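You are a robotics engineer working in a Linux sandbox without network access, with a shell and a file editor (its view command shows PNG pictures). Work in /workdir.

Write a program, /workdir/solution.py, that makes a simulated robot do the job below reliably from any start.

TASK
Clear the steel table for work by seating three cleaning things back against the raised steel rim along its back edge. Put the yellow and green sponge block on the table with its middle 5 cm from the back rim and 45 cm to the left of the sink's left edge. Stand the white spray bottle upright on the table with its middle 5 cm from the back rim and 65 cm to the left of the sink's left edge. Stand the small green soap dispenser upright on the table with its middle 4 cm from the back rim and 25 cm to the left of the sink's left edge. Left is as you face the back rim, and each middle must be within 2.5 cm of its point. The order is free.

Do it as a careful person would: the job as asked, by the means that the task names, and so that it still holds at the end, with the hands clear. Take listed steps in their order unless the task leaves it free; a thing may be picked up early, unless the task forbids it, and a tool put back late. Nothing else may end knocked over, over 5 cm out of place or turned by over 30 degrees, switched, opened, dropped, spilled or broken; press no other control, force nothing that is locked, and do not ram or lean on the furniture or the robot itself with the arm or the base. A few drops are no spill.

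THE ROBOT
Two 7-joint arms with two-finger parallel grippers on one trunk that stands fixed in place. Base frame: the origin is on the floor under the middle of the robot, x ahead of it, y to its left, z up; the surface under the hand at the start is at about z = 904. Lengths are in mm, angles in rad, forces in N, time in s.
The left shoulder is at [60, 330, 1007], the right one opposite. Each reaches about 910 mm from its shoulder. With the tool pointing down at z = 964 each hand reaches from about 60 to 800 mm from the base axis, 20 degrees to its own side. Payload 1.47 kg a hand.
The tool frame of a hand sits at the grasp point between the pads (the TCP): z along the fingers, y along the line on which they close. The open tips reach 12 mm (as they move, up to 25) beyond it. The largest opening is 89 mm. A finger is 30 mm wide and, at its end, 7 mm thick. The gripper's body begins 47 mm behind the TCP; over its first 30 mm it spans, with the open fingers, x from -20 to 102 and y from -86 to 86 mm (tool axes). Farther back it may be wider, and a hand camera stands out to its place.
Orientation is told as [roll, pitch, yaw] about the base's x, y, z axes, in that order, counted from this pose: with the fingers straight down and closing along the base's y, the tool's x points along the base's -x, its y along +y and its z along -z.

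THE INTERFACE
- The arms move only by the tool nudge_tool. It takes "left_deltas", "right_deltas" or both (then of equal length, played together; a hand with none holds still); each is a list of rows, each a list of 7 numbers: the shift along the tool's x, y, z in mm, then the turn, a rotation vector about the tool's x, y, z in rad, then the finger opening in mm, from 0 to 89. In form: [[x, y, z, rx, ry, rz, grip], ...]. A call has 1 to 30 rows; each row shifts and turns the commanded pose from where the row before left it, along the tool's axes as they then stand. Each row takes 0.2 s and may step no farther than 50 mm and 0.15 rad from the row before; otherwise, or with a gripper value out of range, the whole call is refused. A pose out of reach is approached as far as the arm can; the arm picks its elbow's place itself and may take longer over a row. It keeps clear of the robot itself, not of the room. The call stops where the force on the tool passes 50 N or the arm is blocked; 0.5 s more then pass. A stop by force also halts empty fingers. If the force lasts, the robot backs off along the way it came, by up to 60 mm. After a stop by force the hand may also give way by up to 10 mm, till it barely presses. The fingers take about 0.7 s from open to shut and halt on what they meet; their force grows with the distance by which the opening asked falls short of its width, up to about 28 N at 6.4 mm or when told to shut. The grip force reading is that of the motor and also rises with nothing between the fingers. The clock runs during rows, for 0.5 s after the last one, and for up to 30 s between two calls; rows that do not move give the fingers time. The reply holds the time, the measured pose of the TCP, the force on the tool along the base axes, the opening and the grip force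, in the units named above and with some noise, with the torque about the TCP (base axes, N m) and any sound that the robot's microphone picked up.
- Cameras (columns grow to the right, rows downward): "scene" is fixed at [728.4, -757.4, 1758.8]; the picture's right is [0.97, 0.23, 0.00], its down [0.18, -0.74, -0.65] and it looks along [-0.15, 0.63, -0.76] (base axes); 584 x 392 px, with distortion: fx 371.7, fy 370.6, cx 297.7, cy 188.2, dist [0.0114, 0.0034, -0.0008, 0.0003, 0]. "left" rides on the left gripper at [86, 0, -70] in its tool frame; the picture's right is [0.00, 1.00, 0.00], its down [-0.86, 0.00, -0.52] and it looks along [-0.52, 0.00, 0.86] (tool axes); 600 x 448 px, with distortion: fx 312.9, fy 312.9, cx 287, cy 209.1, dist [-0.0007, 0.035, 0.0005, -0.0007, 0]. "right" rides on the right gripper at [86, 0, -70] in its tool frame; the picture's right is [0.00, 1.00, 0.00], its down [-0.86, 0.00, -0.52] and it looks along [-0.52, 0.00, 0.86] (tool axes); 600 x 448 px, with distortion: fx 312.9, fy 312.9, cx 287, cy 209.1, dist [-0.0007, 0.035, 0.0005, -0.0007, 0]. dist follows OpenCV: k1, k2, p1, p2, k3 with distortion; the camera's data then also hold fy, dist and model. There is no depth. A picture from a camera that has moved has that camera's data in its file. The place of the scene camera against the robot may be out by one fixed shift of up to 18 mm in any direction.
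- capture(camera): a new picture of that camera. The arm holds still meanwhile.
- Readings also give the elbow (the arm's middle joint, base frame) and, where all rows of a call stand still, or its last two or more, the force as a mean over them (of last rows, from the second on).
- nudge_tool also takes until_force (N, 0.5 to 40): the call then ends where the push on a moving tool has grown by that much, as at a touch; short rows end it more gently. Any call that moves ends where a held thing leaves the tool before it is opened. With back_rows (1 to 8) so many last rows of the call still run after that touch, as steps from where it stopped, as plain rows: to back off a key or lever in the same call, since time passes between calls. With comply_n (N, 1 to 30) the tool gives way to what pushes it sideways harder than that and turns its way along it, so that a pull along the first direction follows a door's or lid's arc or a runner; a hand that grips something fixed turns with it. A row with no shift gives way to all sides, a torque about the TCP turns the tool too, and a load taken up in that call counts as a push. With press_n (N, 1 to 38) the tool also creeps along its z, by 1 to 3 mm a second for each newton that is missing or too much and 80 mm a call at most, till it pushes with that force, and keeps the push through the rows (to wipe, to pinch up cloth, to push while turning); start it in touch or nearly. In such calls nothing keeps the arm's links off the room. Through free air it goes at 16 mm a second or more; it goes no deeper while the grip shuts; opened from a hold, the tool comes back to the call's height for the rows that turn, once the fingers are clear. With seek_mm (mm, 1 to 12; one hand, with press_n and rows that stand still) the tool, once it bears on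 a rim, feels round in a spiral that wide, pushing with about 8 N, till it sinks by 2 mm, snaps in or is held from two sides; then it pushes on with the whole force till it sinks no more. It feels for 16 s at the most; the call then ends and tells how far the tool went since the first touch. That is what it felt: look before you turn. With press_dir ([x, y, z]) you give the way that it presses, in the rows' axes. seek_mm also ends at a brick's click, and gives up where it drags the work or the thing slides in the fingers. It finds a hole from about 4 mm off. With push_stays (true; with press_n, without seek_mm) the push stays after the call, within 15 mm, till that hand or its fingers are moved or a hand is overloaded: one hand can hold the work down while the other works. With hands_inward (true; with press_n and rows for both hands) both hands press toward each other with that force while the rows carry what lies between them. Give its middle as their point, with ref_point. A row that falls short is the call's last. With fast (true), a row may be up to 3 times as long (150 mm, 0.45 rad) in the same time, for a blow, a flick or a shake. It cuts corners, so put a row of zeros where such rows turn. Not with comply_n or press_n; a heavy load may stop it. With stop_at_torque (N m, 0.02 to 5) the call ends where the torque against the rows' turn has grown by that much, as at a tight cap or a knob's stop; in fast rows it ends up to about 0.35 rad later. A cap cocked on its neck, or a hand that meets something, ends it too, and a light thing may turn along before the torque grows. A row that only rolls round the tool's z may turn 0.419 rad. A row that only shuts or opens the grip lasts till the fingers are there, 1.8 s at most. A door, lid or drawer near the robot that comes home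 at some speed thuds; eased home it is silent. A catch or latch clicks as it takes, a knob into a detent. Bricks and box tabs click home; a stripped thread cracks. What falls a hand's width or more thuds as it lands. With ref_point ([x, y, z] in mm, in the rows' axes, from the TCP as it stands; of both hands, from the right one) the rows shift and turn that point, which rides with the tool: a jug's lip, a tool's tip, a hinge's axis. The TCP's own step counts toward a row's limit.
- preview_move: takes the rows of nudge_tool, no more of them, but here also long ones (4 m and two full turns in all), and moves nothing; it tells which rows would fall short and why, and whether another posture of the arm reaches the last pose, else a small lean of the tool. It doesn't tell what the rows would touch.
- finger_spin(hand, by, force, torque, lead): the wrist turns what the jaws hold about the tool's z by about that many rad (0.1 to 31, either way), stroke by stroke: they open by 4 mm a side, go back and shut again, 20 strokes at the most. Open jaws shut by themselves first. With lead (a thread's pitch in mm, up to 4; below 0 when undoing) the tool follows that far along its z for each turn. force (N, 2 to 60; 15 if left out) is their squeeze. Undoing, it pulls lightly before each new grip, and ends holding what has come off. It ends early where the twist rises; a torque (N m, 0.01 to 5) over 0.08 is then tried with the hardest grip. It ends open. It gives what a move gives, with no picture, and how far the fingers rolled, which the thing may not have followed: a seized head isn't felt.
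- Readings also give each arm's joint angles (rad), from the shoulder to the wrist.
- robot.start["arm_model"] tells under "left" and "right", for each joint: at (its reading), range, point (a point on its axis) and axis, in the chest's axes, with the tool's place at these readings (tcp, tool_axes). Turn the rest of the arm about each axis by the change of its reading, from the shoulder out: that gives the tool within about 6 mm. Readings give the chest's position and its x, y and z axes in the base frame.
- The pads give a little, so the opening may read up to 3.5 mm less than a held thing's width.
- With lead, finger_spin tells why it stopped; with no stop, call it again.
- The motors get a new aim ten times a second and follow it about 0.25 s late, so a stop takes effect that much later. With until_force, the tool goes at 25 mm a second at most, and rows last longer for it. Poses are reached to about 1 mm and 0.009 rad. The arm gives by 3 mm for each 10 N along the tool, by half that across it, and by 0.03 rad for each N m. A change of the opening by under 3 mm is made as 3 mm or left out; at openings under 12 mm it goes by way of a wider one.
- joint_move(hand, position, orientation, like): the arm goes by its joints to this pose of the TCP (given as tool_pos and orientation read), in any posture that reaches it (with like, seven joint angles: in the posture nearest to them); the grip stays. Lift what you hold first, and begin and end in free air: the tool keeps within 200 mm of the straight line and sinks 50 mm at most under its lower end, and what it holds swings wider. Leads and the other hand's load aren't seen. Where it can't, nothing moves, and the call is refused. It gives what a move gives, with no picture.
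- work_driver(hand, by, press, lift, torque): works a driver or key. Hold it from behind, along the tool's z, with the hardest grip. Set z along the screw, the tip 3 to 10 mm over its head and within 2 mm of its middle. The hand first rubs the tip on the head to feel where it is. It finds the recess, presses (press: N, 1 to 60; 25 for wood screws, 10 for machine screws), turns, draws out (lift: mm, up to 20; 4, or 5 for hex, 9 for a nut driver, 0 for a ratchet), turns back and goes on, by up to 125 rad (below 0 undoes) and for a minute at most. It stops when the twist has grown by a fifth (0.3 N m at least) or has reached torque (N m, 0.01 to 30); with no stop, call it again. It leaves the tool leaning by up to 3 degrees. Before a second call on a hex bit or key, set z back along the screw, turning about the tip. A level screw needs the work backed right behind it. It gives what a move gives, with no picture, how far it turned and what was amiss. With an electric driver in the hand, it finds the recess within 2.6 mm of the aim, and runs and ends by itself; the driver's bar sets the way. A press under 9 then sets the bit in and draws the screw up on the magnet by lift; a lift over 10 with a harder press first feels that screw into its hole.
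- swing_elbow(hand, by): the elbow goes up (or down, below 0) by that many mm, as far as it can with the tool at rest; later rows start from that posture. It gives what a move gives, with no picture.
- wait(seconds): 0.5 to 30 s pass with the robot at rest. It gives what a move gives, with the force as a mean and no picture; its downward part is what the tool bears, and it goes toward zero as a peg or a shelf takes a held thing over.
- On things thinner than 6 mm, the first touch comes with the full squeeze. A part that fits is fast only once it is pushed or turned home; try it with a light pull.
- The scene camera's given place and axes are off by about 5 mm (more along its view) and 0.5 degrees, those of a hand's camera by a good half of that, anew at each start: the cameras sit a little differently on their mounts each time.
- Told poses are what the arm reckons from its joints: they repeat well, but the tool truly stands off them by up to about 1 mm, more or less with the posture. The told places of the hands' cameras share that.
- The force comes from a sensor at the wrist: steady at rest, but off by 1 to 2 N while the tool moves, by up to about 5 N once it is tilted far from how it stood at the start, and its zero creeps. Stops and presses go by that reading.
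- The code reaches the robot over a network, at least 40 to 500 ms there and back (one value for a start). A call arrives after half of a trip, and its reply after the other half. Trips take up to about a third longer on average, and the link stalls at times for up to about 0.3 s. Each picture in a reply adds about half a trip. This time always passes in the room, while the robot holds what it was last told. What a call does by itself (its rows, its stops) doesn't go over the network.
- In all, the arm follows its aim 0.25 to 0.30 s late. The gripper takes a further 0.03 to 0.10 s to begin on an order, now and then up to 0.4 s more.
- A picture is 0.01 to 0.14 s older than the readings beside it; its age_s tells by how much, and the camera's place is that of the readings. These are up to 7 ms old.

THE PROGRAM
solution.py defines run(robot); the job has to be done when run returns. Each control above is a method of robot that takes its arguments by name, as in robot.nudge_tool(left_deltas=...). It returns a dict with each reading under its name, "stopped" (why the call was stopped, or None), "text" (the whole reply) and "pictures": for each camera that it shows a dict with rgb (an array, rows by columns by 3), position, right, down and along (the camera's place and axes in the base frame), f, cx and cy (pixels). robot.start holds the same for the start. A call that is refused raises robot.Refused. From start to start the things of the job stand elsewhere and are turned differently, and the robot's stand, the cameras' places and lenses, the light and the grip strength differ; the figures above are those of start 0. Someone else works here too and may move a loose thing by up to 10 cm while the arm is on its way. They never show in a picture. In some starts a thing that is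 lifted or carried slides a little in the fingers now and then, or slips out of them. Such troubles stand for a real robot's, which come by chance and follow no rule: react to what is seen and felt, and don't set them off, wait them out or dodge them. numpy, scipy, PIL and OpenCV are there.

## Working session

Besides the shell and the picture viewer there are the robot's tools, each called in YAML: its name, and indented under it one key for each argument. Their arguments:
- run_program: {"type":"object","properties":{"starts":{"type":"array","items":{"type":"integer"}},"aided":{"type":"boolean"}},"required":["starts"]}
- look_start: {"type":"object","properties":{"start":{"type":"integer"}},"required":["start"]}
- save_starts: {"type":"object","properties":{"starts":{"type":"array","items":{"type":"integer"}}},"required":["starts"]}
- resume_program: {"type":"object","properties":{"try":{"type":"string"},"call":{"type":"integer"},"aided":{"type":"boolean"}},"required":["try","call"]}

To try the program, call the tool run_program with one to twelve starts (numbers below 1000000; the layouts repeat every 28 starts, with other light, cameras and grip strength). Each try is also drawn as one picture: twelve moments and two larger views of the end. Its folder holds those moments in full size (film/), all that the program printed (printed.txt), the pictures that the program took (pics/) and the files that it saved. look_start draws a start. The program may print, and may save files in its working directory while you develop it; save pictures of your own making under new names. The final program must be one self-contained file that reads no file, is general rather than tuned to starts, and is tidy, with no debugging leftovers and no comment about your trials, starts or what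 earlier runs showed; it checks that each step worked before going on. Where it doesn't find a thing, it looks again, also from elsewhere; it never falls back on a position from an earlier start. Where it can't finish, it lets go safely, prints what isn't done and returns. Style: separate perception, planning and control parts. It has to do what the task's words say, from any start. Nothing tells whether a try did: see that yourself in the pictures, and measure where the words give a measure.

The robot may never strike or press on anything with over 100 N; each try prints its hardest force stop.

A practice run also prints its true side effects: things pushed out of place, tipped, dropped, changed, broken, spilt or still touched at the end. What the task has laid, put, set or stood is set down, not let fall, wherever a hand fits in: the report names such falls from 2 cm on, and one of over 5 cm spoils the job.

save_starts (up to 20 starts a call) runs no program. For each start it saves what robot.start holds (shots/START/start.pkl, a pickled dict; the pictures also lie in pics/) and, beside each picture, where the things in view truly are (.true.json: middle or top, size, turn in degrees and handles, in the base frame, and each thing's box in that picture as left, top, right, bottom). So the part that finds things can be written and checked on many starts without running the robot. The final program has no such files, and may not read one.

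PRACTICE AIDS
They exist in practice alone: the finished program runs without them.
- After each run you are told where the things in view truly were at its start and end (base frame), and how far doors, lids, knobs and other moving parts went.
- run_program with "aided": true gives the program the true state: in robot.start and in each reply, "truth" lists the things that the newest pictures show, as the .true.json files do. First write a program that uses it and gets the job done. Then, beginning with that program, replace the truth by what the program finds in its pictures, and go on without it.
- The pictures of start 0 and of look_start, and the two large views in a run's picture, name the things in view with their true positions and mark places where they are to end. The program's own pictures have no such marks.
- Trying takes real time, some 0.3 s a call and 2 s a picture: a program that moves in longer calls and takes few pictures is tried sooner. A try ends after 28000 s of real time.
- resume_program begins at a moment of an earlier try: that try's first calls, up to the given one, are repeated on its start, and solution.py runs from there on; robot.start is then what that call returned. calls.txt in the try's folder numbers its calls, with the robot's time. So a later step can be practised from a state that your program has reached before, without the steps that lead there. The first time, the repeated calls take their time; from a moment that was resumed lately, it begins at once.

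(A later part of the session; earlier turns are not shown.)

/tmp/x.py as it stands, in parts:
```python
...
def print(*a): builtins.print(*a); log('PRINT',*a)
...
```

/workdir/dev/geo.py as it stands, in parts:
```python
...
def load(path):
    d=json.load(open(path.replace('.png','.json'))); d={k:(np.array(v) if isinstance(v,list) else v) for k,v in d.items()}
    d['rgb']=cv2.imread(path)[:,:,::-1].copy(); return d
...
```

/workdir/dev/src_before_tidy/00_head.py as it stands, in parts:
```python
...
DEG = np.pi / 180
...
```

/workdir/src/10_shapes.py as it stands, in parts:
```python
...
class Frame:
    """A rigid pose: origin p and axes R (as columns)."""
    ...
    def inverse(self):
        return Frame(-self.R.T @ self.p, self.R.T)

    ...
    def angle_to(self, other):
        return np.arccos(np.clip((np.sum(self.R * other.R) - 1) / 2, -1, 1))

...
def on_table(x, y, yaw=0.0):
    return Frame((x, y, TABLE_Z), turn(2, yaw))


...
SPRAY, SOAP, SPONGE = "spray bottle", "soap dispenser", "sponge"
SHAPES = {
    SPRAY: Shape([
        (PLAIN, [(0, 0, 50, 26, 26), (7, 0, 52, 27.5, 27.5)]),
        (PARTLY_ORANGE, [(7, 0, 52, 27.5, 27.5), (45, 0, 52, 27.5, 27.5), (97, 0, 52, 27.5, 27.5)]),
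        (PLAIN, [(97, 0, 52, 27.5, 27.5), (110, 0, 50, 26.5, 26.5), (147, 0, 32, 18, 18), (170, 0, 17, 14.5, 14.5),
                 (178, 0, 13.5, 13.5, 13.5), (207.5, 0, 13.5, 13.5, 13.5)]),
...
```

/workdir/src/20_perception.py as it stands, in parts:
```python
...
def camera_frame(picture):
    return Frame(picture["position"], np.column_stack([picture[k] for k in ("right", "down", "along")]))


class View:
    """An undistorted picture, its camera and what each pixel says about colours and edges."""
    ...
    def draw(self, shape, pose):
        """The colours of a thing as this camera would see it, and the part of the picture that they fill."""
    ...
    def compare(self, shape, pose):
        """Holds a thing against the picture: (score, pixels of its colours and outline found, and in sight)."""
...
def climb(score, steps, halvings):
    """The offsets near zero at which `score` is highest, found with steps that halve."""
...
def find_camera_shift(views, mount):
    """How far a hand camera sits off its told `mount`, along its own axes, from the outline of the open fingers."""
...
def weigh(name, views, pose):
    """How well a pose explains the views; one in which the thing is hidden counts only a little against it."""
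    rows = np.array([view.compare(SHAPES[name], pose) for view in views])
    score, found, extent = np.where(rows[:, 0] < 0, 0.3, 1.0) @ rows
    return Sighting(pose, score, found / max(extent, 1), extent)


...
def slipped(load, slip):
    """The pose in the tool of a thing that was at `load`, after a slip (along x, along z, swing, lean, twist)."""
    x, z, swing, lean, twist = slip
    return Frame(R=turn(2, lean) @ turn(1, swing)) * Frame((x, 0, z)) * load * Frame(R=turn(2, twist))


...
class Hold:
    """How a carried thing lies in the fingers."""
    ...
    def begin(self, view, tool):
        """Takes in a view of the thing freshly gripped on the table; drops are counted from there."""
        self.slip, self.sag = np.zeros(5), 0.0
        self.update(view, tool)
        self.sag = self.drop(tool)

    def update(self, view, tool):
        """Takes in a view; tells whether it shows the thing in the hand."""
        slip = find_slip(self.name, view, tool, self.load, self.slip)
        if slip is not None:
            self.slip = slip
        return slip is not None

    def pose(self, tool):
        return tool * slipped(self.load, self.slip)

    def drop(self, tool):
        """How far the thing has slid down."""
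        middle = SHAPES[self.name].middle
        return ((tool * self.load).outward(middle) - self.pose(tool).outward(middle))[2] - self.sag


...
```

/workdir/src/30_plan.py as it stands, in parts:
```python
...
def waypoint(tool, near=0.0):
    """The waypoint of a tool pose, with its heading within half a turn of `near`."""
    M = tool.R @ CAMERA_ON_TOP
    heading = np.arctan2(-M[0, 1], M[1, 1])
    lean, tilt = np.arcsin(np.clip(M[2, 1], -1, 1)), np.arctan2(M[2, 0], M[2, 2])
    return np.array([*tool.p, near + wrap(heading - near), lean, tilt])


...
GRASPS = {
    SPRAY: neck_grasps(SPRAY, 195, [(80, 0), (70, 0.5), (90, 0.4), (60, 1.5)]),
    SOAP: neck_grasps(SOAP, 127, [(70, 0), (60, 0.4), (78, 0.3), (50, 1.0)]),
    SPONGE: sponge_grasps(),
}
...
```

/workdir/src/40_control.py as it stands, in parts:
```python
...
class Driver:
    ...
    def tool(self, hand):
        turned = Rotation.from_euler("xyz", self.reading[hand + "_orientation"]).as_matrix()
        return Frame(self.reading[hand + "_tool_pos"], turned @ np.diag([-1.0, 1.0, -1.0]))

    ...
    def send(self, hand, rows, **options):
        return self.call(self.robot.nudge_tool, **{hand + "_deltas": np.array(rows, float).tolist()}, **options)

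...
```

View /workdir/runs/032_start132/film.png

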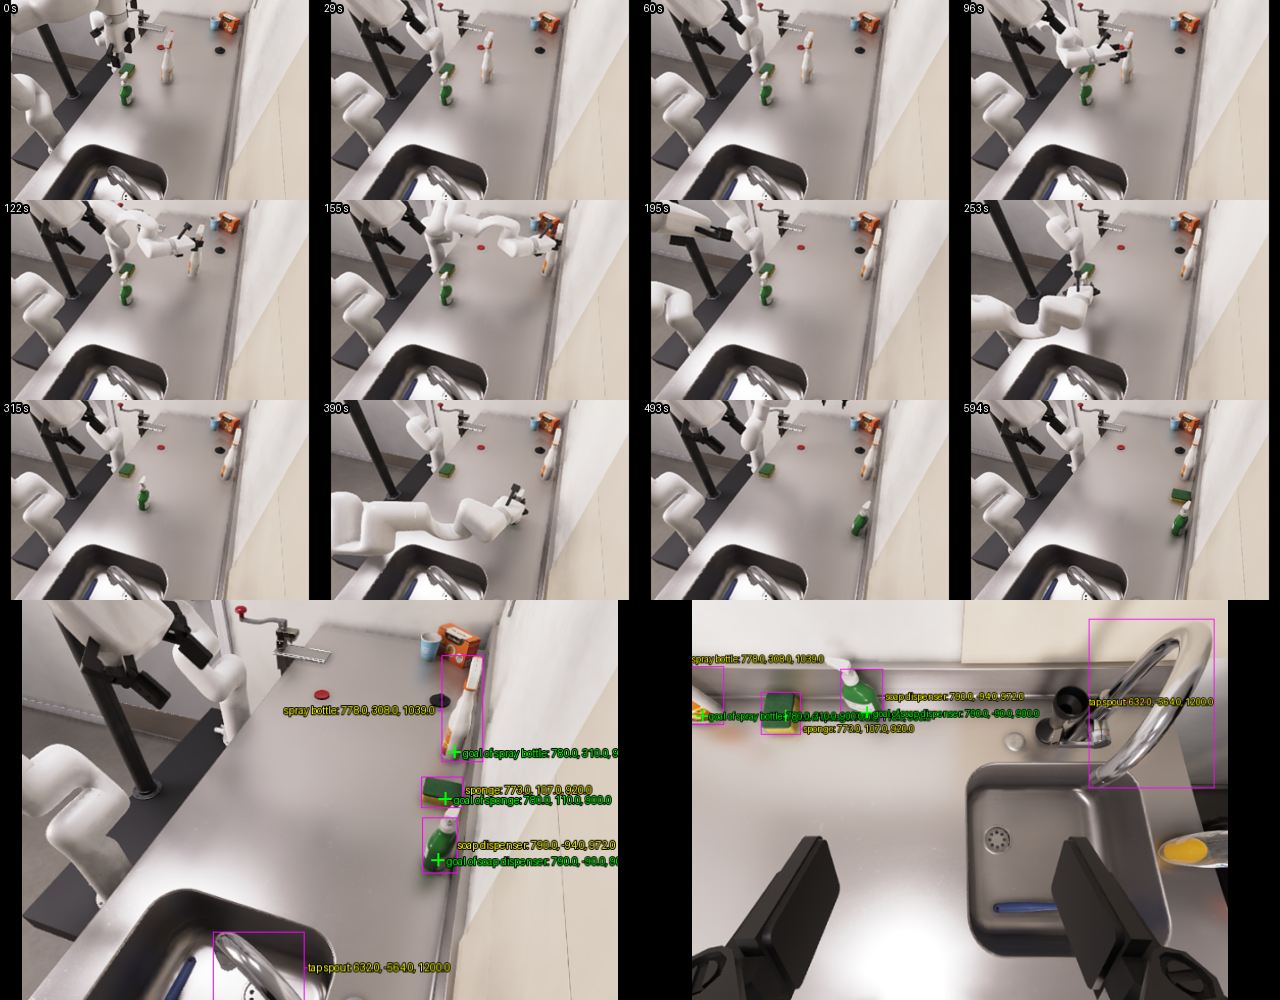

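```bash
cd /workdir; python3 - <<'E'
import glob,re,os
def counts(d):
    s=''.join(l.split()[3][0] for l in open(d+'/calls.txt') if l.strip())
    # a re-grip: set-down, one look, (a small shift), tare, grip, look, lift, look
    return len(re.findall(r'wn{3,}w(?:nw)*n?cn?wncnc',s)), len(re.findall(r'wn{4,}w',s))
print('check against logged runs')
for d in sorted(glob.glob('runs/029*')+glob.glob('runs/027*')):
    a,b=counts(d)[0],open(d+'/log.txt').read().count('SEAT_ANEW')
    if a or b: print(' ',d,a,b)
print('unaided')
for d in sorted(glob.glob('runs/03[123]*')):
    c=counts(d); p=open(d+'/printed.txt').read().strip()
    if c!=(0,3) or p: print(' ',d,'regrips, set-downs',c,p)
E
tail -12 solution.py
```

```text
check against logged runs
  runs/029_start86 1 1
  runs/029_start89 1 1
unaided
  runs/031_start118 regrips, set-downs (1, 4) 
  runs/031_start122 regrips, set-downs (0, 5) 
  runs/031_start125 regrips, set-downs (1, 4) 
  runs/031_start128 regrips, set-downs (2, 5) Starting over with the soap dispenser: it slipped out of the fingers.
  runs/031_start129 regrips, set-downs (1, 4) 
  runs/032_start132 regrips, set-downs (0, 3) Starting over with the soap dispenser: it slipped out of the fingers.
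  runs/032_start135 regrips, set-downs (1, 4) 
  runs/033_start138 regrips, set-downs (0, 2) 
  runs/033_start141 regrips, set-downs (1, 4) 
  runs/033_start142 regrips, set-downs (2, 5) 
  runs/033_start143 regrips, set-downs (1, 4) 
                driver.slide(hand, way, driver.NEAR, until_force=8)
            self.set_down(move, HANDLING[move.name].sink)
        raise Stuck(f"the {move.name} stands on the table but is caught on the {hand} hand")


def run(robot):
    job = Job(robot)
    try:
        job.run()
    except (Trouble, Stuck) as trouble:
        print(f"Giving up: {trouble}.")
    job.report()
```

```bash
cd /workdir; for d in 031_start122 033_start138; do echo $d; awk '{printf "%s", substr($4,1,1)} END{print ""}' runs/$d/calls.txt | sed 's/j/j /g'; done; grep -h "^MOVE" runs/0[12]*_start{10,38,66}/log.txt 2>/dev/null | cut -c1-130 | tail -10
```

```text
031_start122
nnnj cnnnj cccncnj ncnj ncnj ncnj ncncncncncncwncncwwwncwwwncwwwncwwwncwwwncwwwncwwwncwwwwwwnnnnnwnncnnnj ccncncncncncwncncwncwncwwnnnnwnncwnnwnnnnnnnwnwnncwnnnj ccncnj ncnj ncnj ncnj ncncncncncwncncwncwncwwnnnnnwnncnnnj ccncncncncncncwncncwncwncwncwncwncwncwwnnnnwnncnnj cc
033_start138
nnnj cnnnj cccncnj ncnj ncnj ncnj ncncncncncwncncwncwncwncwncwncwwnnnnwnncnnnj ccncncncncncncwncncwncwncwncwncwwnnnwnncnnj ccncnj ncnj ncncncncncncwncncwwwncwwwncwwwncwwwncwwwncwwwncwwwwwwnnnnwnncnnnj cc
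MOVE spray bottle left True [40.  0. 80.] [10.  0. 80.]
MOVE spray bottle left True [40.  0. 80.] [10.  0. 80.]
MOVE soap dispenser right True [10.  0. 70.] [10.  0. 70.]
MOVE sponge right True [90.  0. 56.] [ 0.  0. 56.]
MOVE spray bottle left seat [ 395.5  154.5 1100.9] [40.  0. 80.] place [ 866.4  105.1 1100.9] [10.  0. 80.] miss 0
MOVE soap dispenser right seat [ 823.8 -362.  1034.8] [30.  0. 70.] place [ 879.9 -295.2 1034.8] [30.  0. 70.] miss 0
MOVE sponge right seat [478.1 -86.  933. ] [90.  0. 56.] place [865.2 -90.  933. ] [ 0.  0. 56.] miss 7
MOVE spray bottle left seat [ 395.7  153.8 1100.9] [40.  0. 80.] place [ 866.7  105.1 1100.9] [10.  0. 80.] miss 0
MOVE soap dispenser right seat [ 824.6 -356.3 1034.8] [-1.5  0.  70. ] place [ 878.8 -290.  1034.8] [-0.  0. 70.] miss 0
MOVE sponge right seat [479.3 -87.1 933. ] [90.  0. 56.] place [865.5 -90.  933. ] [-0.  0. 56.] miss 7
```

View /workdir/runs/031_start122/film.png

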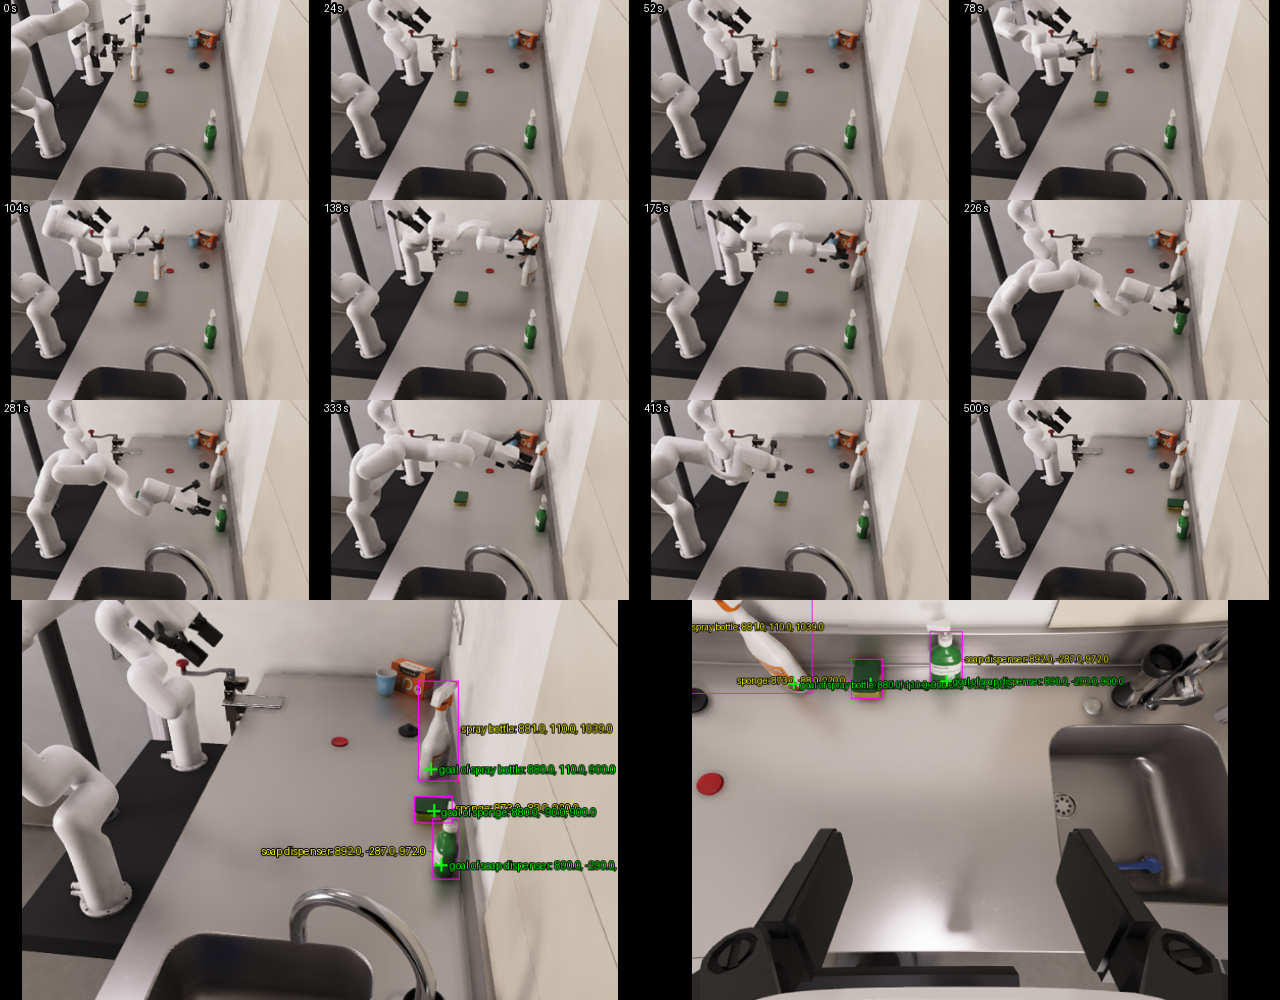

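```bash
cd /workdir; d=runs/031_start122; awk '$2>205 && $2<300' $d/calls.txt | tr '\n' ';' | sed 's/nudge_tool/n/g; s/ s / /g'; echo; ls $d/pics | grep png | tr '\n' ' '
```

```text
110 206.6 n;111 206.8 capture;112 208.1 wait;113 210.5 n;114 210.7 capture;115 213.2 n;116 213.4 capture;117 215.1 wait;118 218.9 n;119 219.1 capture;120 220.8 wait;121 223.6 n;122 223.8 capture;123 225.5 wait;124 226.7 wait;125 230.3 n;126 232.2 n;127 234.6 n;128 236.8 n;129 238.1 wait;130 240.2 n;131 244.5 n;132 244.7 capture;133 246.1 wait;134 247.3 n;135 251.4 n;136 252.7 wait;137 258.0 n;138 260.4 n;139 262.3 n;140 266.0 n;141 267.7 n;142 268.9 n;143 270.6 n;144 271.9 wait;145 273.2 n;146 274.5 wait;147 276.6 n;148 280.9 n;149 281.1 capture;150 282.7 wait;151 285.8 n;152 289.6 n;153 291.1 n;154 292.8 joint_move;155 293.0 capture;156 293.3 capture;157 297.3 n;158 297.5 capture;
000_left.png 000_right.png 000_scene.png 006_left.png 013_right.png 014_left.png 015_right.png 018_left.png 023_right.png 028_left.png 033_right.png 039_left.png 041_left.png 044_left.png 046_left.png 049_left.png 051_left.png 055_left.png 057_left.png 063_left.png 070_left.png 076_left.png 082_left.png 088_left.png 094_left.png 100_left.png 118_left.png 124_left.png 125_right.png 127_right.png 129_right.png 132_right.png 134_right.png 136_right.png 139_right.png 142_right.png 145_right.png 148_right.png 160_right.png 180_right.png 186_left.png 187_right.png 190_left.png 194_right.png 199_left.png 203_right.png 208_right.png 210_right.png 212_right.png 214_right.png 216_right.png 220_right.png 222_right.png 225_right.png 228_right.png 241_right.png 246_left.png 247_right.png 249_right.png 252_right.png 254_right.png 256_right.png 258_right.png 260_right.png 263_right.png 266_right.png 269_right.png 272_right.png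 275_right.png 278_right.png 282_right.png 285_right.png 296_right.png 300_left.png 301_right.png 
```

```bash
cd /workdir; python3 - <<'E'
import cv2,numpy as np,json
d='runs/031_start122/pics/'
ims=[]
for n in (139,142,145,148,160,180):
    im=cv2.imread(d+'%03d_right.png'%n); j=json.load(open(d+'%03d_right.json'%n))
    print(n,j.get('position'))
    cv2.putText(im,str(n),(8,24),0,0.8,(0,0,255),2); ims.append(cv2.resize(im,None,fx=.75,fy=.75))
cv2.imwrite('v/s122_release.png',np.vstack([np.hstack(ims[:3]),np.hstack(ims[3:])]))
E
```

```text
139 [789.6, -354.6, 1141.5]
142 [788.9, -355.2, 1166.5]
145 [798.7, -287.6, 1166.2]
148 [845.7, -287.4, 1166.8]
160 [765.9, -289.1, 1170.1]
180 [766.7, -294.0, 1163.2]
```

View /workdir/v/s122_release.png

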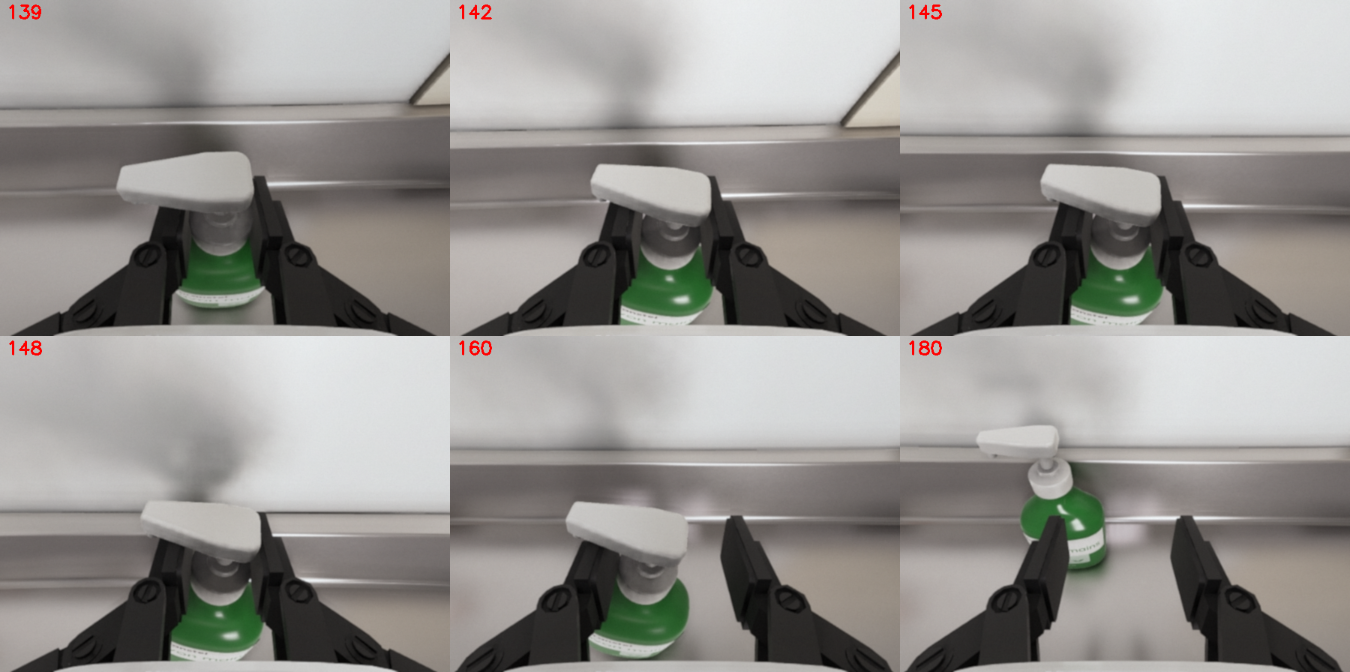

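```bash
cd /workdir; cat dev/resume.py; cat runs/031_start122/pics/142_right.json; ls dev
```

```text
TRIES={'020_start52':None,'020_start68':None,'020_start70':None,'020_start64':None,'018_start41':None,'016_start32':None,'019_start52':None}
import re
def run(robot):
    global REC
    best=None
    for name in TRIES:
        st,sh=pickle.load(open('/workdir/runs/%s/shots.pkl'%name,'rb'))
        for i,s in enumerate(sh):
            if s['watch']==SPRAY:
                d=abs(s['reading']['clock']-robot.start['clock'])+np.linalg.norm(np.subtract(s['reading']['left_tool_pos'],robot.start['left_tool_pos']))
                if best is None or d<best[0]: best=d,name,i,st,sh
    _,name,i,st,sh=best; now=robot.start
    REC=Rec(robot); REC.truth={**sh[i]['truth'],**REC.truth}; REC.start=st; log('RESUME',name,i,best[0])
    job=Job(REC); d=job.driver; w=job.world
    for k,h in enumerate(HANDS): job.eyes.shifts[h]=find_camera_shift([View(st['pictures'][h]),View(sh[k]['pic'])],job.eyes.mounts[h])
    take=max(k for k in range(i) if sh[k]['tag']=='take'); h=sh[take]['cam']; T=sh[take]['truth']
    w.bench=on_table(*(np.add(T['steel table top']['top'][:2],(340,-470))))
    w.things={n:true_pose(n,T[n]) for n in SHAPES}
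    d.reading=sh[take]['reading']; tool=d.tool(h); rel=w.things[SPRAY].inverse()*tool
    d.unladen[h]=d.force(h)[2]; d.balanced[h]=1000*np.array(d.reading[h+'_moment'])@tool.R-np.cross(NECK_AHEAD*UP,d.force(h)@tool.R)
    grasp=min(GRASPS[SPRAY],key=lambda g:g.seat.angle_to(rel)); seat=waypoint(tool,0.7)
    d.reading=now; d.heading[h]=seat[3]; d.asked[h]=0.0 if d.squeeze(h)>2.5 else grasp.release
    line=[l for l in open('/workdir/runs/%s/log.txt'%name) if l.startswith('MOVE spray')][0]
    v=[float(x) for x in re.findall(r'-?\d+\.\d*',line)]; place=np.r_[v[6:9],np.radians(v[9:12])]
    carry=[moved(seat,28*UP),moved(place,28*UP-(45,0,0)),moved(place,28*UP)]
    move=Move(SPRAY,w.arms[h],grasp,[],seat,carry,place,tool_frame(place)*grasp.load)
    REC.watch=SPRAY; REC.h=h; job.now(); log('MOVE spray bottle',np.degrees(waypoint(grasp.seat)[3:]))
    lift=Job.lift
    def first(self,move,hold,seat):
        Job.lift=lift; hold.begin(View(sh[take+1]['pic'],job.eyes.shifts[h],2),tool)
    Job.lift=first
    try: job.carry(move)
    except (Trouble,Stuck) as t: print('TROUBLE',t)
    pickle.dump((st,REC.shots),open('shots.pkl','wb'))
{"position": [788.9, -355.2, 1166.5], "right": [-0.0284, -0.9996, -0.0019], "down": [-0.779, 0.0234, -0.6266], "along": [0.6264, -0.0163, -0.7794], "f": 312.9, "cx": 287.0, "cy": 209.1, "fy": 312.9, "dist": [-0.0007, 0.035, 0.0005, -0.0007, 0], "model": "radial", "age_s": 0.038}aid1.py
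aid2.py
base.py
build.sh
c1.py
c2.py
c3.py
d2.py
d3.py
data.py
diag.py
e1.py
e2.py
e3.py
e4.py
ev.py
fake_move.py
geo.py
kin.py
lg.sh
load.py
m1.py
m2.py
m3.py
m4.py
m5.py
m6.py
m7.py
mom.py
mom2.py
mv.py
o1.py
o2.py
o3.py
ov.py
prof.py
rec.py
refine.py
resume.py
sh.py
show.py
showh.py
src_before_tidy
sv.py
tb.py
tf.py
tf2.py
tg.py
th.py
th2.py
tn.py
tp1.py
tp2.py
tplan.py
tw.py
```

```bash
cd /workdir; cp solution.py dev/solution_28of28.py; cat > solution.py <<'E'
import numpy as np
def show(tag,r):
    t=[(t['centre'],t.get('yaw'),t.get('tilt')) for t in r.get('truth',[]) if t['name']=='soap dispenser']
    p=[t['centre'] for t in r.get('truth',[]) if t['name']=='soap dispenser pump']
    print(tag,r.get('right_tool_pos'),r.get('right_orientation'),'F',r.get('right_force'),'M',r.get('right_moment'),'g',r.get('right_opening'),r.get('right_finger_force'),t,p)
def run(robot):
    show('start',robot.start)
    show('wait',robot.wait(seconds=0.5))
    show('cap',robot.capture(camera='right'))
E
```

```text
(no output)
```

resume_program:
  try: "031_start122"
  call: 113
  aided: true

```text
start 122: the program ran to its end; ended at 212 s after 2 calls; force stops 0; side effects: hand soap is still touched; picture: runs/034_start122/film.png
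truly, at the start (base frame, mm): sponge middle [478.0, -80.0, 920.0]; steel table top top [590.0, -70.0, 904.0], turned -90.0 degrees; spray bottle middle [404.0, 165.0, 1039.0], turned -90.0 degrees; soap dispenser middle [835.0, -356.0, 972.0], turned -90.0 degrees; spray bottle trigger middle [404.0, 202.0, 1129.0], turned to -0.0 degrees (shut 0.0, open 20.0); red jar lid middle [597.0, 250.0, 907.0], turned -90.0 degrees
truly, at the end (base frame, mm): sponge middle [478.0, -80.0, 920.0]; steel table top top [590.0, -70.0, 904.0], turned -90.0 degrees; spray bottle middle [881.0, 110.0, 1039.0], turned -125.0 degrees; soap dispenser middle [835.0, -356.0, 973.0], turned -90.0 degrees; soap dispenser pump middle [835.0, -346.0, 1062.0], slid to -0.0 (shut 0.0, open 13.0); steel drain cover middle [802.0, -658.0, 907.0], turned -90.0 degrees; sink overflow tube middle [827.0, -743.0, 971.0], turned -76.0 degrees; tap spout middle [732.0, -764.0, 1200.0], turned to 0.0 degrees (shut 0.0, open 140.0)
truly, parts that move: spray bottle trigger turns from 0 (shut) to 20 (open) degrees: -0 at the start, -0 to -0 on the way, -0 at the end; can opener head slides from 0 (shut) to 100 (open) mm: -0 at the start, -0 to -0 on the way, -0 at the end; soap dispenser pump slides from 0 (shut) to 13 (open) mm: -0 at the start, -0 to -0 on the way, -0 at the end; tap spout turns from 0 (shut) to 140 (open) degrees: 0 at the start, 0 to 0 on the way, 0 at the end; tap lever turns from 0 (shut) to 42 (open) degrees: 0 at the start, 0 to 0 on the way, 0 at the end
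start [825.8, -355.4, 1035.2] [-0.004, 1.217, 3.11] F [-0.3, -0.3, -0.4] M [0.03, -0.09, -0.02] g 30.8 28.1 [([835.0, -356.0, 973.0], -90.0, 0)] [[835.0, -346.0, 1062.0]]
wait [825.8, -355.4, 1035.2] [-0.004, 1.217, 3.11] F [-0.3, -0.4, -0.4] M [0.03, -0.09, -0.02] g 30.8 27.3 [([835.0, -356.0, 973.0], -90.0, 0)] [[835.0, -346.0, 1062.0]]
cap None None F None M None g None None [([835.0, -356.0, 973.0], -90.0, 0)] [[835.0, -346.0, 1062.0]]
```

resume_program:
  try: "031_start122"
  call: 115
  aided: true

```text
start 122: the program ran to its end; ended at 215 s after 2 calls; force stops 0; side effects: hand soap is still touched; picture: runs/035_start122/film.png
truly, at the start (base frame, mm): sponge middle [478.0, -80.0, 920.0]; steel table top top [590.0, -70.0, 904.0], turned -90.0 degrees; spray bottle middle [404.0, 165.0, 1039.0], turned -90.0 degrees; soap dispenser middle [835.0, -356.0, 972.0], turned -90.0 degrees; spray bottle trigger middle [404.0, 202.0, 1129.0], turned to -0.0 degrees (shut 0.0, open 20.0); red jar lid middle [597.0, 250.0, 907.0], turned -90.0 degrees
truly, at the end (base frame, mm): sponge middle [478.0, -80.0, 920.0]; steel table top top [590.0, -70.0, 904.0], turned -90.0 degrees; spray bottle middle [881.0, 110.0, 1039.0], turned -125.0 degrees; soap dispenser middle [835.0, -357.0, 998.0], turned -90.0 degrees; soap dispenser pump middle [834.0, -347.0, 1088.0], slid to -0.0 (shut 0.0, open 13.0); steel drain cover middle [802.0, -658.0, 907.0], turned -90.0 degrees; sink overflow tube middle [827.0, -743.0, 971.0], turned -76.0 degrees; tap spout middle [732.0, -764.0, 1200.0], turned to 0.0 degrees (shut 0.0, open 140.0)
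truly, parts that move: spray bottle trigger turns from 0 (shut) to 20 (open) degrees: -0 at the start, -0 to -0 on the way, -0 at the end; soap dispenser pump slides from 0 (shut) to 13 (open) mm: -0 at the start, -0 to -0 on the way, -0 at the end; tap spout turns from 0 (shut) to 140 (open) degrees: 0 at the start, 0 to 0 on the way, 0 at the end
start [824.9, -356.9, 1060.6] [-0.005, 1.22, 3.108] F [-0.1, -0.2, -3.2] M [0.02, -0.07, 0.01] g 30.8 27.5 [([835.0, -357.0, 998.0], -90.0, 0)] [[834.0, -347.0, 1088.0]]
wait [824.9, -356.7, 1060.5] [-0.005, 1.22, 3.108] F [-0.1, -0.2, -3.2] M [0.02, -0.07, 0.01] g 30.8 27.6 [([835.0, -357.0, 998.0], -90.0, 0)] [[834.0, -347.0, 1088.0]]
cap None None F None M None g None None [([835.0, -357.0, 998.0], -90.0, 0)] [[834.0, -347.0, 1088.0]]
```

resume_program:
  try: "031_start122"
  call: 125
  aided: true

```text
start 122: the program ran to its end; ended at 232 s after 2 calls; force stops 0; side effects: hand soap is still touched; picture: runs/036_start122/film.png
truly, at the start (base frame, mm): sponge middle [478.0, -80.0, 920.0]; steel table top top [590.0, -70.0, 904.0], turned -90.0 degrees; spray bottle middle [404.0, 165.0, 1039.0], turned -90.0 degrees; soap dispenser middle [835.0, -356.0, 972.0], turned -90.0 degrees; spray bottle trigger middle [404.0, 202.0, 1129.0], turned to -0.0 degrees (shut 0.0, open 20.0); red jar lid middle [597.0, 250.0, 907.0], turned -90.0 degrees
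truly, at the end (base frame, mm): sponge middle [478.0, -80.0, 920.0]; steel table top top [590.0, -70.0, 904.0], turned -90.0 degrees; spray bottle middle [881.0, 110.0, 1039.0], turned -125.0 degrees; soap dispenser middle [891.0, -288.0, 980.0], turned -88.0 degrees; soap dispenser pump middle [891.0, -278.0, 1070.0], slid to -0.0 (shut 0.0, open 13.0); steel drain cover middle [802.0, -658.0, 907.0], turned -90.0 degrees; spray bottle trigger middle [902.0, 141.0, 1129.0], turned to -0.0 degrees (shut 0.0, open 20.0)
truly, parts that move: spray bottle trigger turns from 0 (shut) to 20 (open) degrees: -0 at the start, -0 to -0 on the way, -0 at the end; soap dispenser pump slides from 0 (shut) to 13 (open) mm: -0 at the start, -0 to -0 on the way, -0 at the end; tap spout turns from 0 (shut) to 140 (open) degrees: 0 at the start, 0 to 0 on the way, 0 at the end
start [881.5, -287.7, 1042.4] [0.009, 1.222, -3.135] F [-0.2, 0.1, -2.9] M [0.01, -0.03, -0.02] g 30.8 27.5 [([891.0, -288.0, 980.0], -88.0, 1)] [[891.0, -278.0, 1070.0]]
wait [881.6, -287.7, 1042.6] [0.009, 1.222, -3.135] F [-0.2, 0.0, -3.0] M [0.01, -0.04, -0.03] g 30.8 27.6 [([891.0, -288.0, 980.0], -88.0, 1)] [[891.0, -278.0, 1070.0]]
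cap None None F None M None g None None [([891.0, -288.0, 980.0], -88.0, 1)] [[891.0, -278.0, 1070.0]]
```

resume_program:
  try: "031_start122"
  call: 129
  aided: true

```text
start 122: the program ran to its end; ended at 240 s after 2 calls; force stops 0; side effects: none; picture: runs/037_start122/film.png
truly, at the start (base frame, mm): sponge middle [478.0, -80.0, 920.0]; steel table top top [590.0, -70.0, 904.0], turned -90.0 degrees; spray bottle middle [404.0, 165.0, 1039.0], turned -90.0 degrees; soap dispenser middle [835.0, -356.0, 972.0], turned -90.0 degrees; spray bottle trigger middle [404.0, 202.0, 1129.0], turned to -0.0 degrees (shut 0.0, open 20.0); red jar lid middle [597.0, 250.0, 907.0], turned -90.0 degrees
truly, at the end (base frame, mm): sponge middle [478.0, -80.0, 920.0]; steel table top top [590.0, -70.0, 904.0], turned -90.0 degrees; spray bottle middle [881.0, 110.0, 1039.0], turned -125.0 degrees; soap dispenser middle [888.0, -282.0, 972.0], turned -89.0 degrees; soap dispenser pump middle [887.0, -272.0, 1062.0], slid to -0.0 (shut 0.0, open 13.0); steel drain cover middle [802.0, -658.0, 907.0], turned -90.0 degrees; spray bottle trigger middle [902.0, 141.0, 1129.0], turned to -0.0 degrees (shut 0.0, open 20.0)
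truly, parts that move: spray bottle trigger turns from 0 (shut) to 20 (open) degrees: -0 at the start, -0 to -0 on the way, -0 at the end; soap dispenser pump slides from 0 (shut) to 13 (open) mm: -0 at the start, -0 to -0 on the way, -0 at the end
start [881.5, -287.9, 1029.6] [-0.021, 1.222, 3.12] F [-0.1, 0.1, -0.2] M [0.0, -0.06, -0.03] g 55.9 0.1 [([888.0, -282.0, 972.0], -89.0, 0)] [[887.0, -272.0, 1062.0]]
wait [881.5, -287.9, 1029.6] [-0.021, 1.222, 3.12] F [-0.1, 0.2, -0.3] M [0.0, -0.07, -0.04] g 55.9 0.1 [([888.0, -282.0, 972.0], -89.0, 0)] [[887.0, -272.0, 1062.0]]
cap None None F None M None g None None [([888.0, -282.0, 972.0], -89.0, 0)] [[887.0, -272.0, 1062.0]]
```

```bash
cd /workdir; cp dev/solution_28of28.py solution.py; cat > dev/s122.py <<'E'
import sys,json,runpy,numpy as np,cv2
globals().update(runpy.run_path('/workdir/solution.py'))
np.set_printoptions(precision=1,suppress=True,linewidth=200)
d='/workdir/runs/031_start122/pics/'
def pic(n):
    j=json.load(open(d+'%03d_right.json'%n)); j['rgb']=cv2.imread(d+'%03d_right.png'%n)[...,::-1]; return j
def T(p,o): return Frame(p,Rotation.from_euler('xyz',o).as_matrix()@np.diag([-1.,1,-1]))
t0=T([825.8,-355.4,1035.2],[-0.004,1.217,3.11])
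mount=t0.inverse()*camera_frame(pic(139)); print(mount.p)
shift=find_camera_shift([View(pic(0)),View(pic(13))],mount); print(shift)
rel=on_table(835,-346-10,np.pi/2).inverse()*t0
g=min(GRASPS[SOAP],key=lambda g:g.seat.angle_to(rel)); print(np.degrees(waypoint(g.seat)[3:]))
if __name__=='__main__':
    h=Hold(SOAP,g.load); out=[]
    for n in (139,142,145,148,160):
        p=pic(n); tool=camera_frame(p)*mount.inverse(); v=View(p,shift,2)
        if n==139: h.begin(v,tool); ok=True
        else: ok=h.update(v,tool)
        s=weigh(SOAP,[v],h.pose(tool))
        print(n,ok,h.slip/(1,1,DEG,DEG,DEG),'drop %.1f'%h.drop(tool),'score %.0f fit %.2f'%(s.score,s.fit))
        V=View(p,shift,1); dr,w=V.draw(SHAPES[SOAP],h.pose(tool)); m=np.zeros(p['rgb'].shape[:2],np.uint8); m[w]=dr
        im=p['rgb'][...,::-1].copy(); im[cv2.morphologyEx(m,cv2.MORPH_GRADIENT,np.ones((2,2)))>0]=(0,0,255); out.append(im[160:,130:400])
    cv2.imwrite('/workdir/v/s122_fit.png',np.hstack(out))
E
OMP_NUM_THREADS=1 python3 dev/s122.py
```

```text
[ 87.2   0.1 -70.8]
[-2.5  3.2  0. ]
[-90.   0.  70.]
```

View /workdir/v/s122_fit.png

```text
The path /workdir/v/s122_fit.png does not exist. Please provide a valid path.
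```

```bash
cd /workdir; sed -i "s/^if __name__=='__main__':/if len(sys.argv)<2:/" dev/s122.py; OMP_NUM_THREADS=1 python3 dev/s122.py
```

```text
[ 87.2   0.1 -70.8]
[-2.5  3.2  0. ]
[-90.   0.  70.]
139 True [-2.   0.   1.5  0.   0. ] drop 0.0 score 1602 fit 0.93
142 True [-6.3 -4.2  0.8  3.7 -9. ] drop 2.7 score 1758 fit 0.90
145 True [-6.3 -4.2  0.8  3.7 -9. ] drop 2.8 score 1820 fit 0.90
148 True [-6.3 -4.2  0.8  3.7 -9. ] drop 2.7 score 1756 fit 0.88
160 True [-20.7   7.6  -3.   18.   -6. ] drop 17.8 score 1632 fit 0.83
```

View /workdir/v/s122_fit.png

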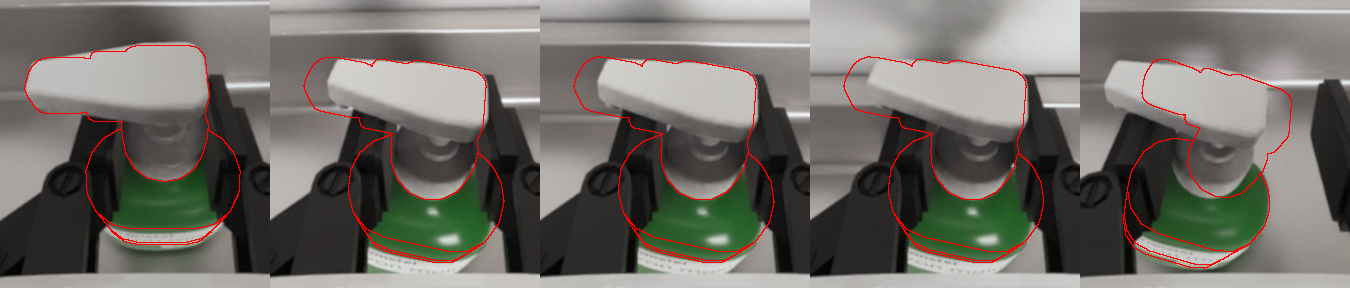

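```bash
cd /workdir; cat > dev/s122b.py <<'E'
exec(open('/workdir/dev/s122.py').read().split('if len(sys.argv)')[0])
out=[]
for shrink in (2,1):
  for n in (142,148):
    p=pic(n); tool=camera_frame(p)*mount.inverse(); v=View(p,shift,shrink); up=tool.R[2,[0,2]]; fw=np.array([-up[1],up[0]])
    print('pic',n,'shrink',shrink)
    for drop in (0,4,8,12,16,20,24):
        def sl(c): return np.array([*(-drop*up+c[0]*fw),*c[1:]])
        def sc(c): return v.compare(SHAPES[SOAP],tool*slipped(g.load,sl(c)))[0]
        cs=[s+climb(lambda d:sc(s+d),(4,3*DEG,3*DEG,6*DEG),3) for s in (np.array([a,b*DEG,c*DEG,0]) for a in (-8,0,8) for b in (-8,0,8) for c in (0,6))]
        c=max(cs,key=sc); print('  drop',drop,'score %.0f'%sc(c),sl(c)/(1,1,DEG,DEG,DEG))
        if n==142 and shrink==2 and drop in (4,12,16,20):
            V=View(p,shift,1); dr,w=V.draw(SHAPES[SOAP],tool*slipped(g.load,sl(c))); m=np.zeros(p['rgb'].shape[:2],np.uint8); m[w]=dr
            im=p['rgb'][...,::-1].copy(); im[cv2.morphologyEx(m,cv2.MORPH_GRADIENT,np.ones((2,2)))>0]=(0,0,255); out.append(im[160:,130:400])
cv2.imwrite('/workdir/v/s122_fit2.png',np.hstack(out))
E
OMP_NUM_THREADS=1 python3 dev/s122b.py; grep -h "^SEAT_ANEW" runs/02[0-79]*/log.txt runs/030*/log.txt | cut -c1-140 | tail -14
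```

```text
[ 87.2   0.1 -70.8]
[-2.5  3.2  0. ]
[-90.   0.  70.]
pic 142 shrink 2
  drop 0 score 1766 [-2.1 -5.6 -4.  10.5 -9. ]
  drop 4 score 1755 [-5.8 -4.3  0.8  3.7 -9. ]
  drop 8 score 1744 [-8.9 -1.  -4.2  6.8 -6. ]
  drop 12 score 1699 [-11.6   3.2  -6.    6.   -7.5]
  drop 16 score 1684 [-15.    5.5  -6.    6.  -12. ]
  drop 20 score 1647 [-17.4  10.6  -9.5   5.2 -10.5]
  drop 24 score 1563 [-22.5   8.2  -2.5   0.   15. ]
pic 148 shrink 2
  drop 0 score 1745 [-2.4 -6.6  0.5  2.2  0. ]
  drop 4 score 1737 [-5.8 -4.3  0.5  2.2 -9. ]
  drop 8 score 1744 [-8.9 -1.  -4.5  6.  -6. ]
  drop 12 score 1688 [-11.6   3.2  -6.    5.2  -4.5]
  drop 16 score 1661 [-15.    5.5  -6.    6.  -12. ]
  drop 20 score 1635 [-15.4  16.3 -14.    4.5  -3. ]
  drop 24 score 1581 [-22.9   7.3  -1.    0.8  -3. ]
pic 142 shrink 1
  drop 0 score 6527 [ -2.4  -6.6   0.5   7.5 -18. ]
  drop 4 score 6558 [-5.8 -4.3  0.8  3.7 -7.5]
  drop 8 score 6544 [-8.9 -1.  -4.2  6.8 -4.5]
  drop 12 score 6468 [-12.    2.2  -5.2   6.   -7.5]
  drop 16 score 6358 [-14.    8.3  -9.5   6.   -6. ]
  drop 20 score 6352 [-16.7  12.5 -11.    5.2  -6. ]
  drop 24 score 6057 [-22.5   8.2  -3.    0.8  12. ]
pic 148 shrink 1
  drop 0 score 6430 [-2.1 -5.6 -3.5 10.5 -9. ]
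  drop 4 score 6497 [ -5.8  -4.3   0.5   6.  -21. ]
  drop 8 score 6504 [-8.9 -1.  -4.2  6.8 -6. ]
  drop 12 score 6343 [-11.6   3.2  -6.8   6.   -6. ]
  drop 16 score 6345 [-14.    8.3  -9.5   6.   -4.5]
  drop 20 score 6278 [-16.7  12.5 -11.    5.2  -6. ]
  drop 24 score 6058 [-22.5   8.2  -3.    0.8  12. ]
SEAT_ANEW cpu 0 bench [2.1 0.8] 0.0 | spr [11.4 19.5] 8 miss 138 | soa [3.5 0.5] 2 miss 197 | spo [ 2.5 -1.4] 0 miss 457 litter [[471.0, 250
SEAT_ANEW cpu 0 bench [2.1 0.8] 0.0 | spr [2.7 2.1] 1 miss 60 | soa [3.5 0.5] 2 miss 197 | spo [ 2.5 -1.4] 0 miss 457 litter [[471.0, 250.0,
SEAT_ANEW cpu 0 bench [2.1 0.8] 0.0 | spr [10.2 18.1] 7 miss 66 | soa [3.5 0.5] 2 miss 197 | spo [ 2.5 -1.4] 0 miss 457 litter [[471.0, 250.
SEAT_ANEW cpu 0 bench [ 2.4 -2.2] 0.0 | spr [1.4 0.4] 0 miss 1 | soa [1.7 1.2] 0 miss 339 | spo [ 1.9 -0.6] 0 miss 402 litter [[447.0, 326.0
SEAT_ANEW cpu 1 bench [-2.8  0. ] 0.0 | spr [ 0.6 41.9] 4 miss 519 | soa [1.3 0.9] -2 miss 465 | spo [ 1.3 -0.8] 0 miss 492 litter [[708.0, 
SEAT_ANEW cpu 0 bench [-2.8  0. ] 0.0 | spr None miss inf | soa [-1.4 -2.6] -7 miss 490 | spo None miss inf litter [[709.0, 635.0, 37.0, 30.
SEAT_ANEW cpu 0 bench [2.2 0.1] 0.0 | spr [2.6 3.1] 1 miss 0 | soa [1.1 2.6] 0 miss 196 | spo [ 2.8 -0.8] 0 miss 458 litter [[471.0, 250.0, 
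SEAT_ANEW cpu 0 bench [0. 0.] 0.0 | spr [0.3 0.9] -1 miss 513 | soa [0. 0.] 0 miss 469 | spo [0. 0.] 0 miss 496 litter []
SEAT_ANEW cpu 0 bench [0. 0.] 0.0 | spr [2.6 2. ] 1 miss 229 | soa [0. 0.] 0 miss 92 | spo [0. 0.] 0 miss 396 litter []
SEAT_ANEW cpu 0 bench [0. 0.] 0.0 | spr [2.5 2. ] 0 miss 265 | soa [0. 0.] 0 miss 92 | spo [0. 0.] 0 miss 396 litter []
SEAT_ANEW cpu 0 bench [0. 0.] 0.0 | spr [-6.8  5.4] -6 miss 441 | soa [0. 0.] 0 miss 434 | spo [0. 0.] 0 miss 521 litter []
SEAT_ANEW cpu 0 bench [0. 0.] 0.0 | spr [2.3 2.5] -0 miss 142 | soa [0. 0.] 0 miss 198 | spo [0. 0.] 0 miss 459 litter []
SEAT_ANEW cpu 0 bench [-1.2  0. ] 0.0 | spr [0.8 1.9] 0 miss 1 | soa [-1.8 -0.1] -2 miss 412 | spo [0.1 0.7] 0 miss 255 litter [[663.0, 449.
SEAT_ANEW cpu 0 bench [2.1 2.8] 0.0 | spr [2.3 0.7] 0 miss 45 | soa [3.5 1.3] 0 miss 612 | spo [4.5 1.8] 0 miss 499 litter [[501.0, 134.0, 2
```

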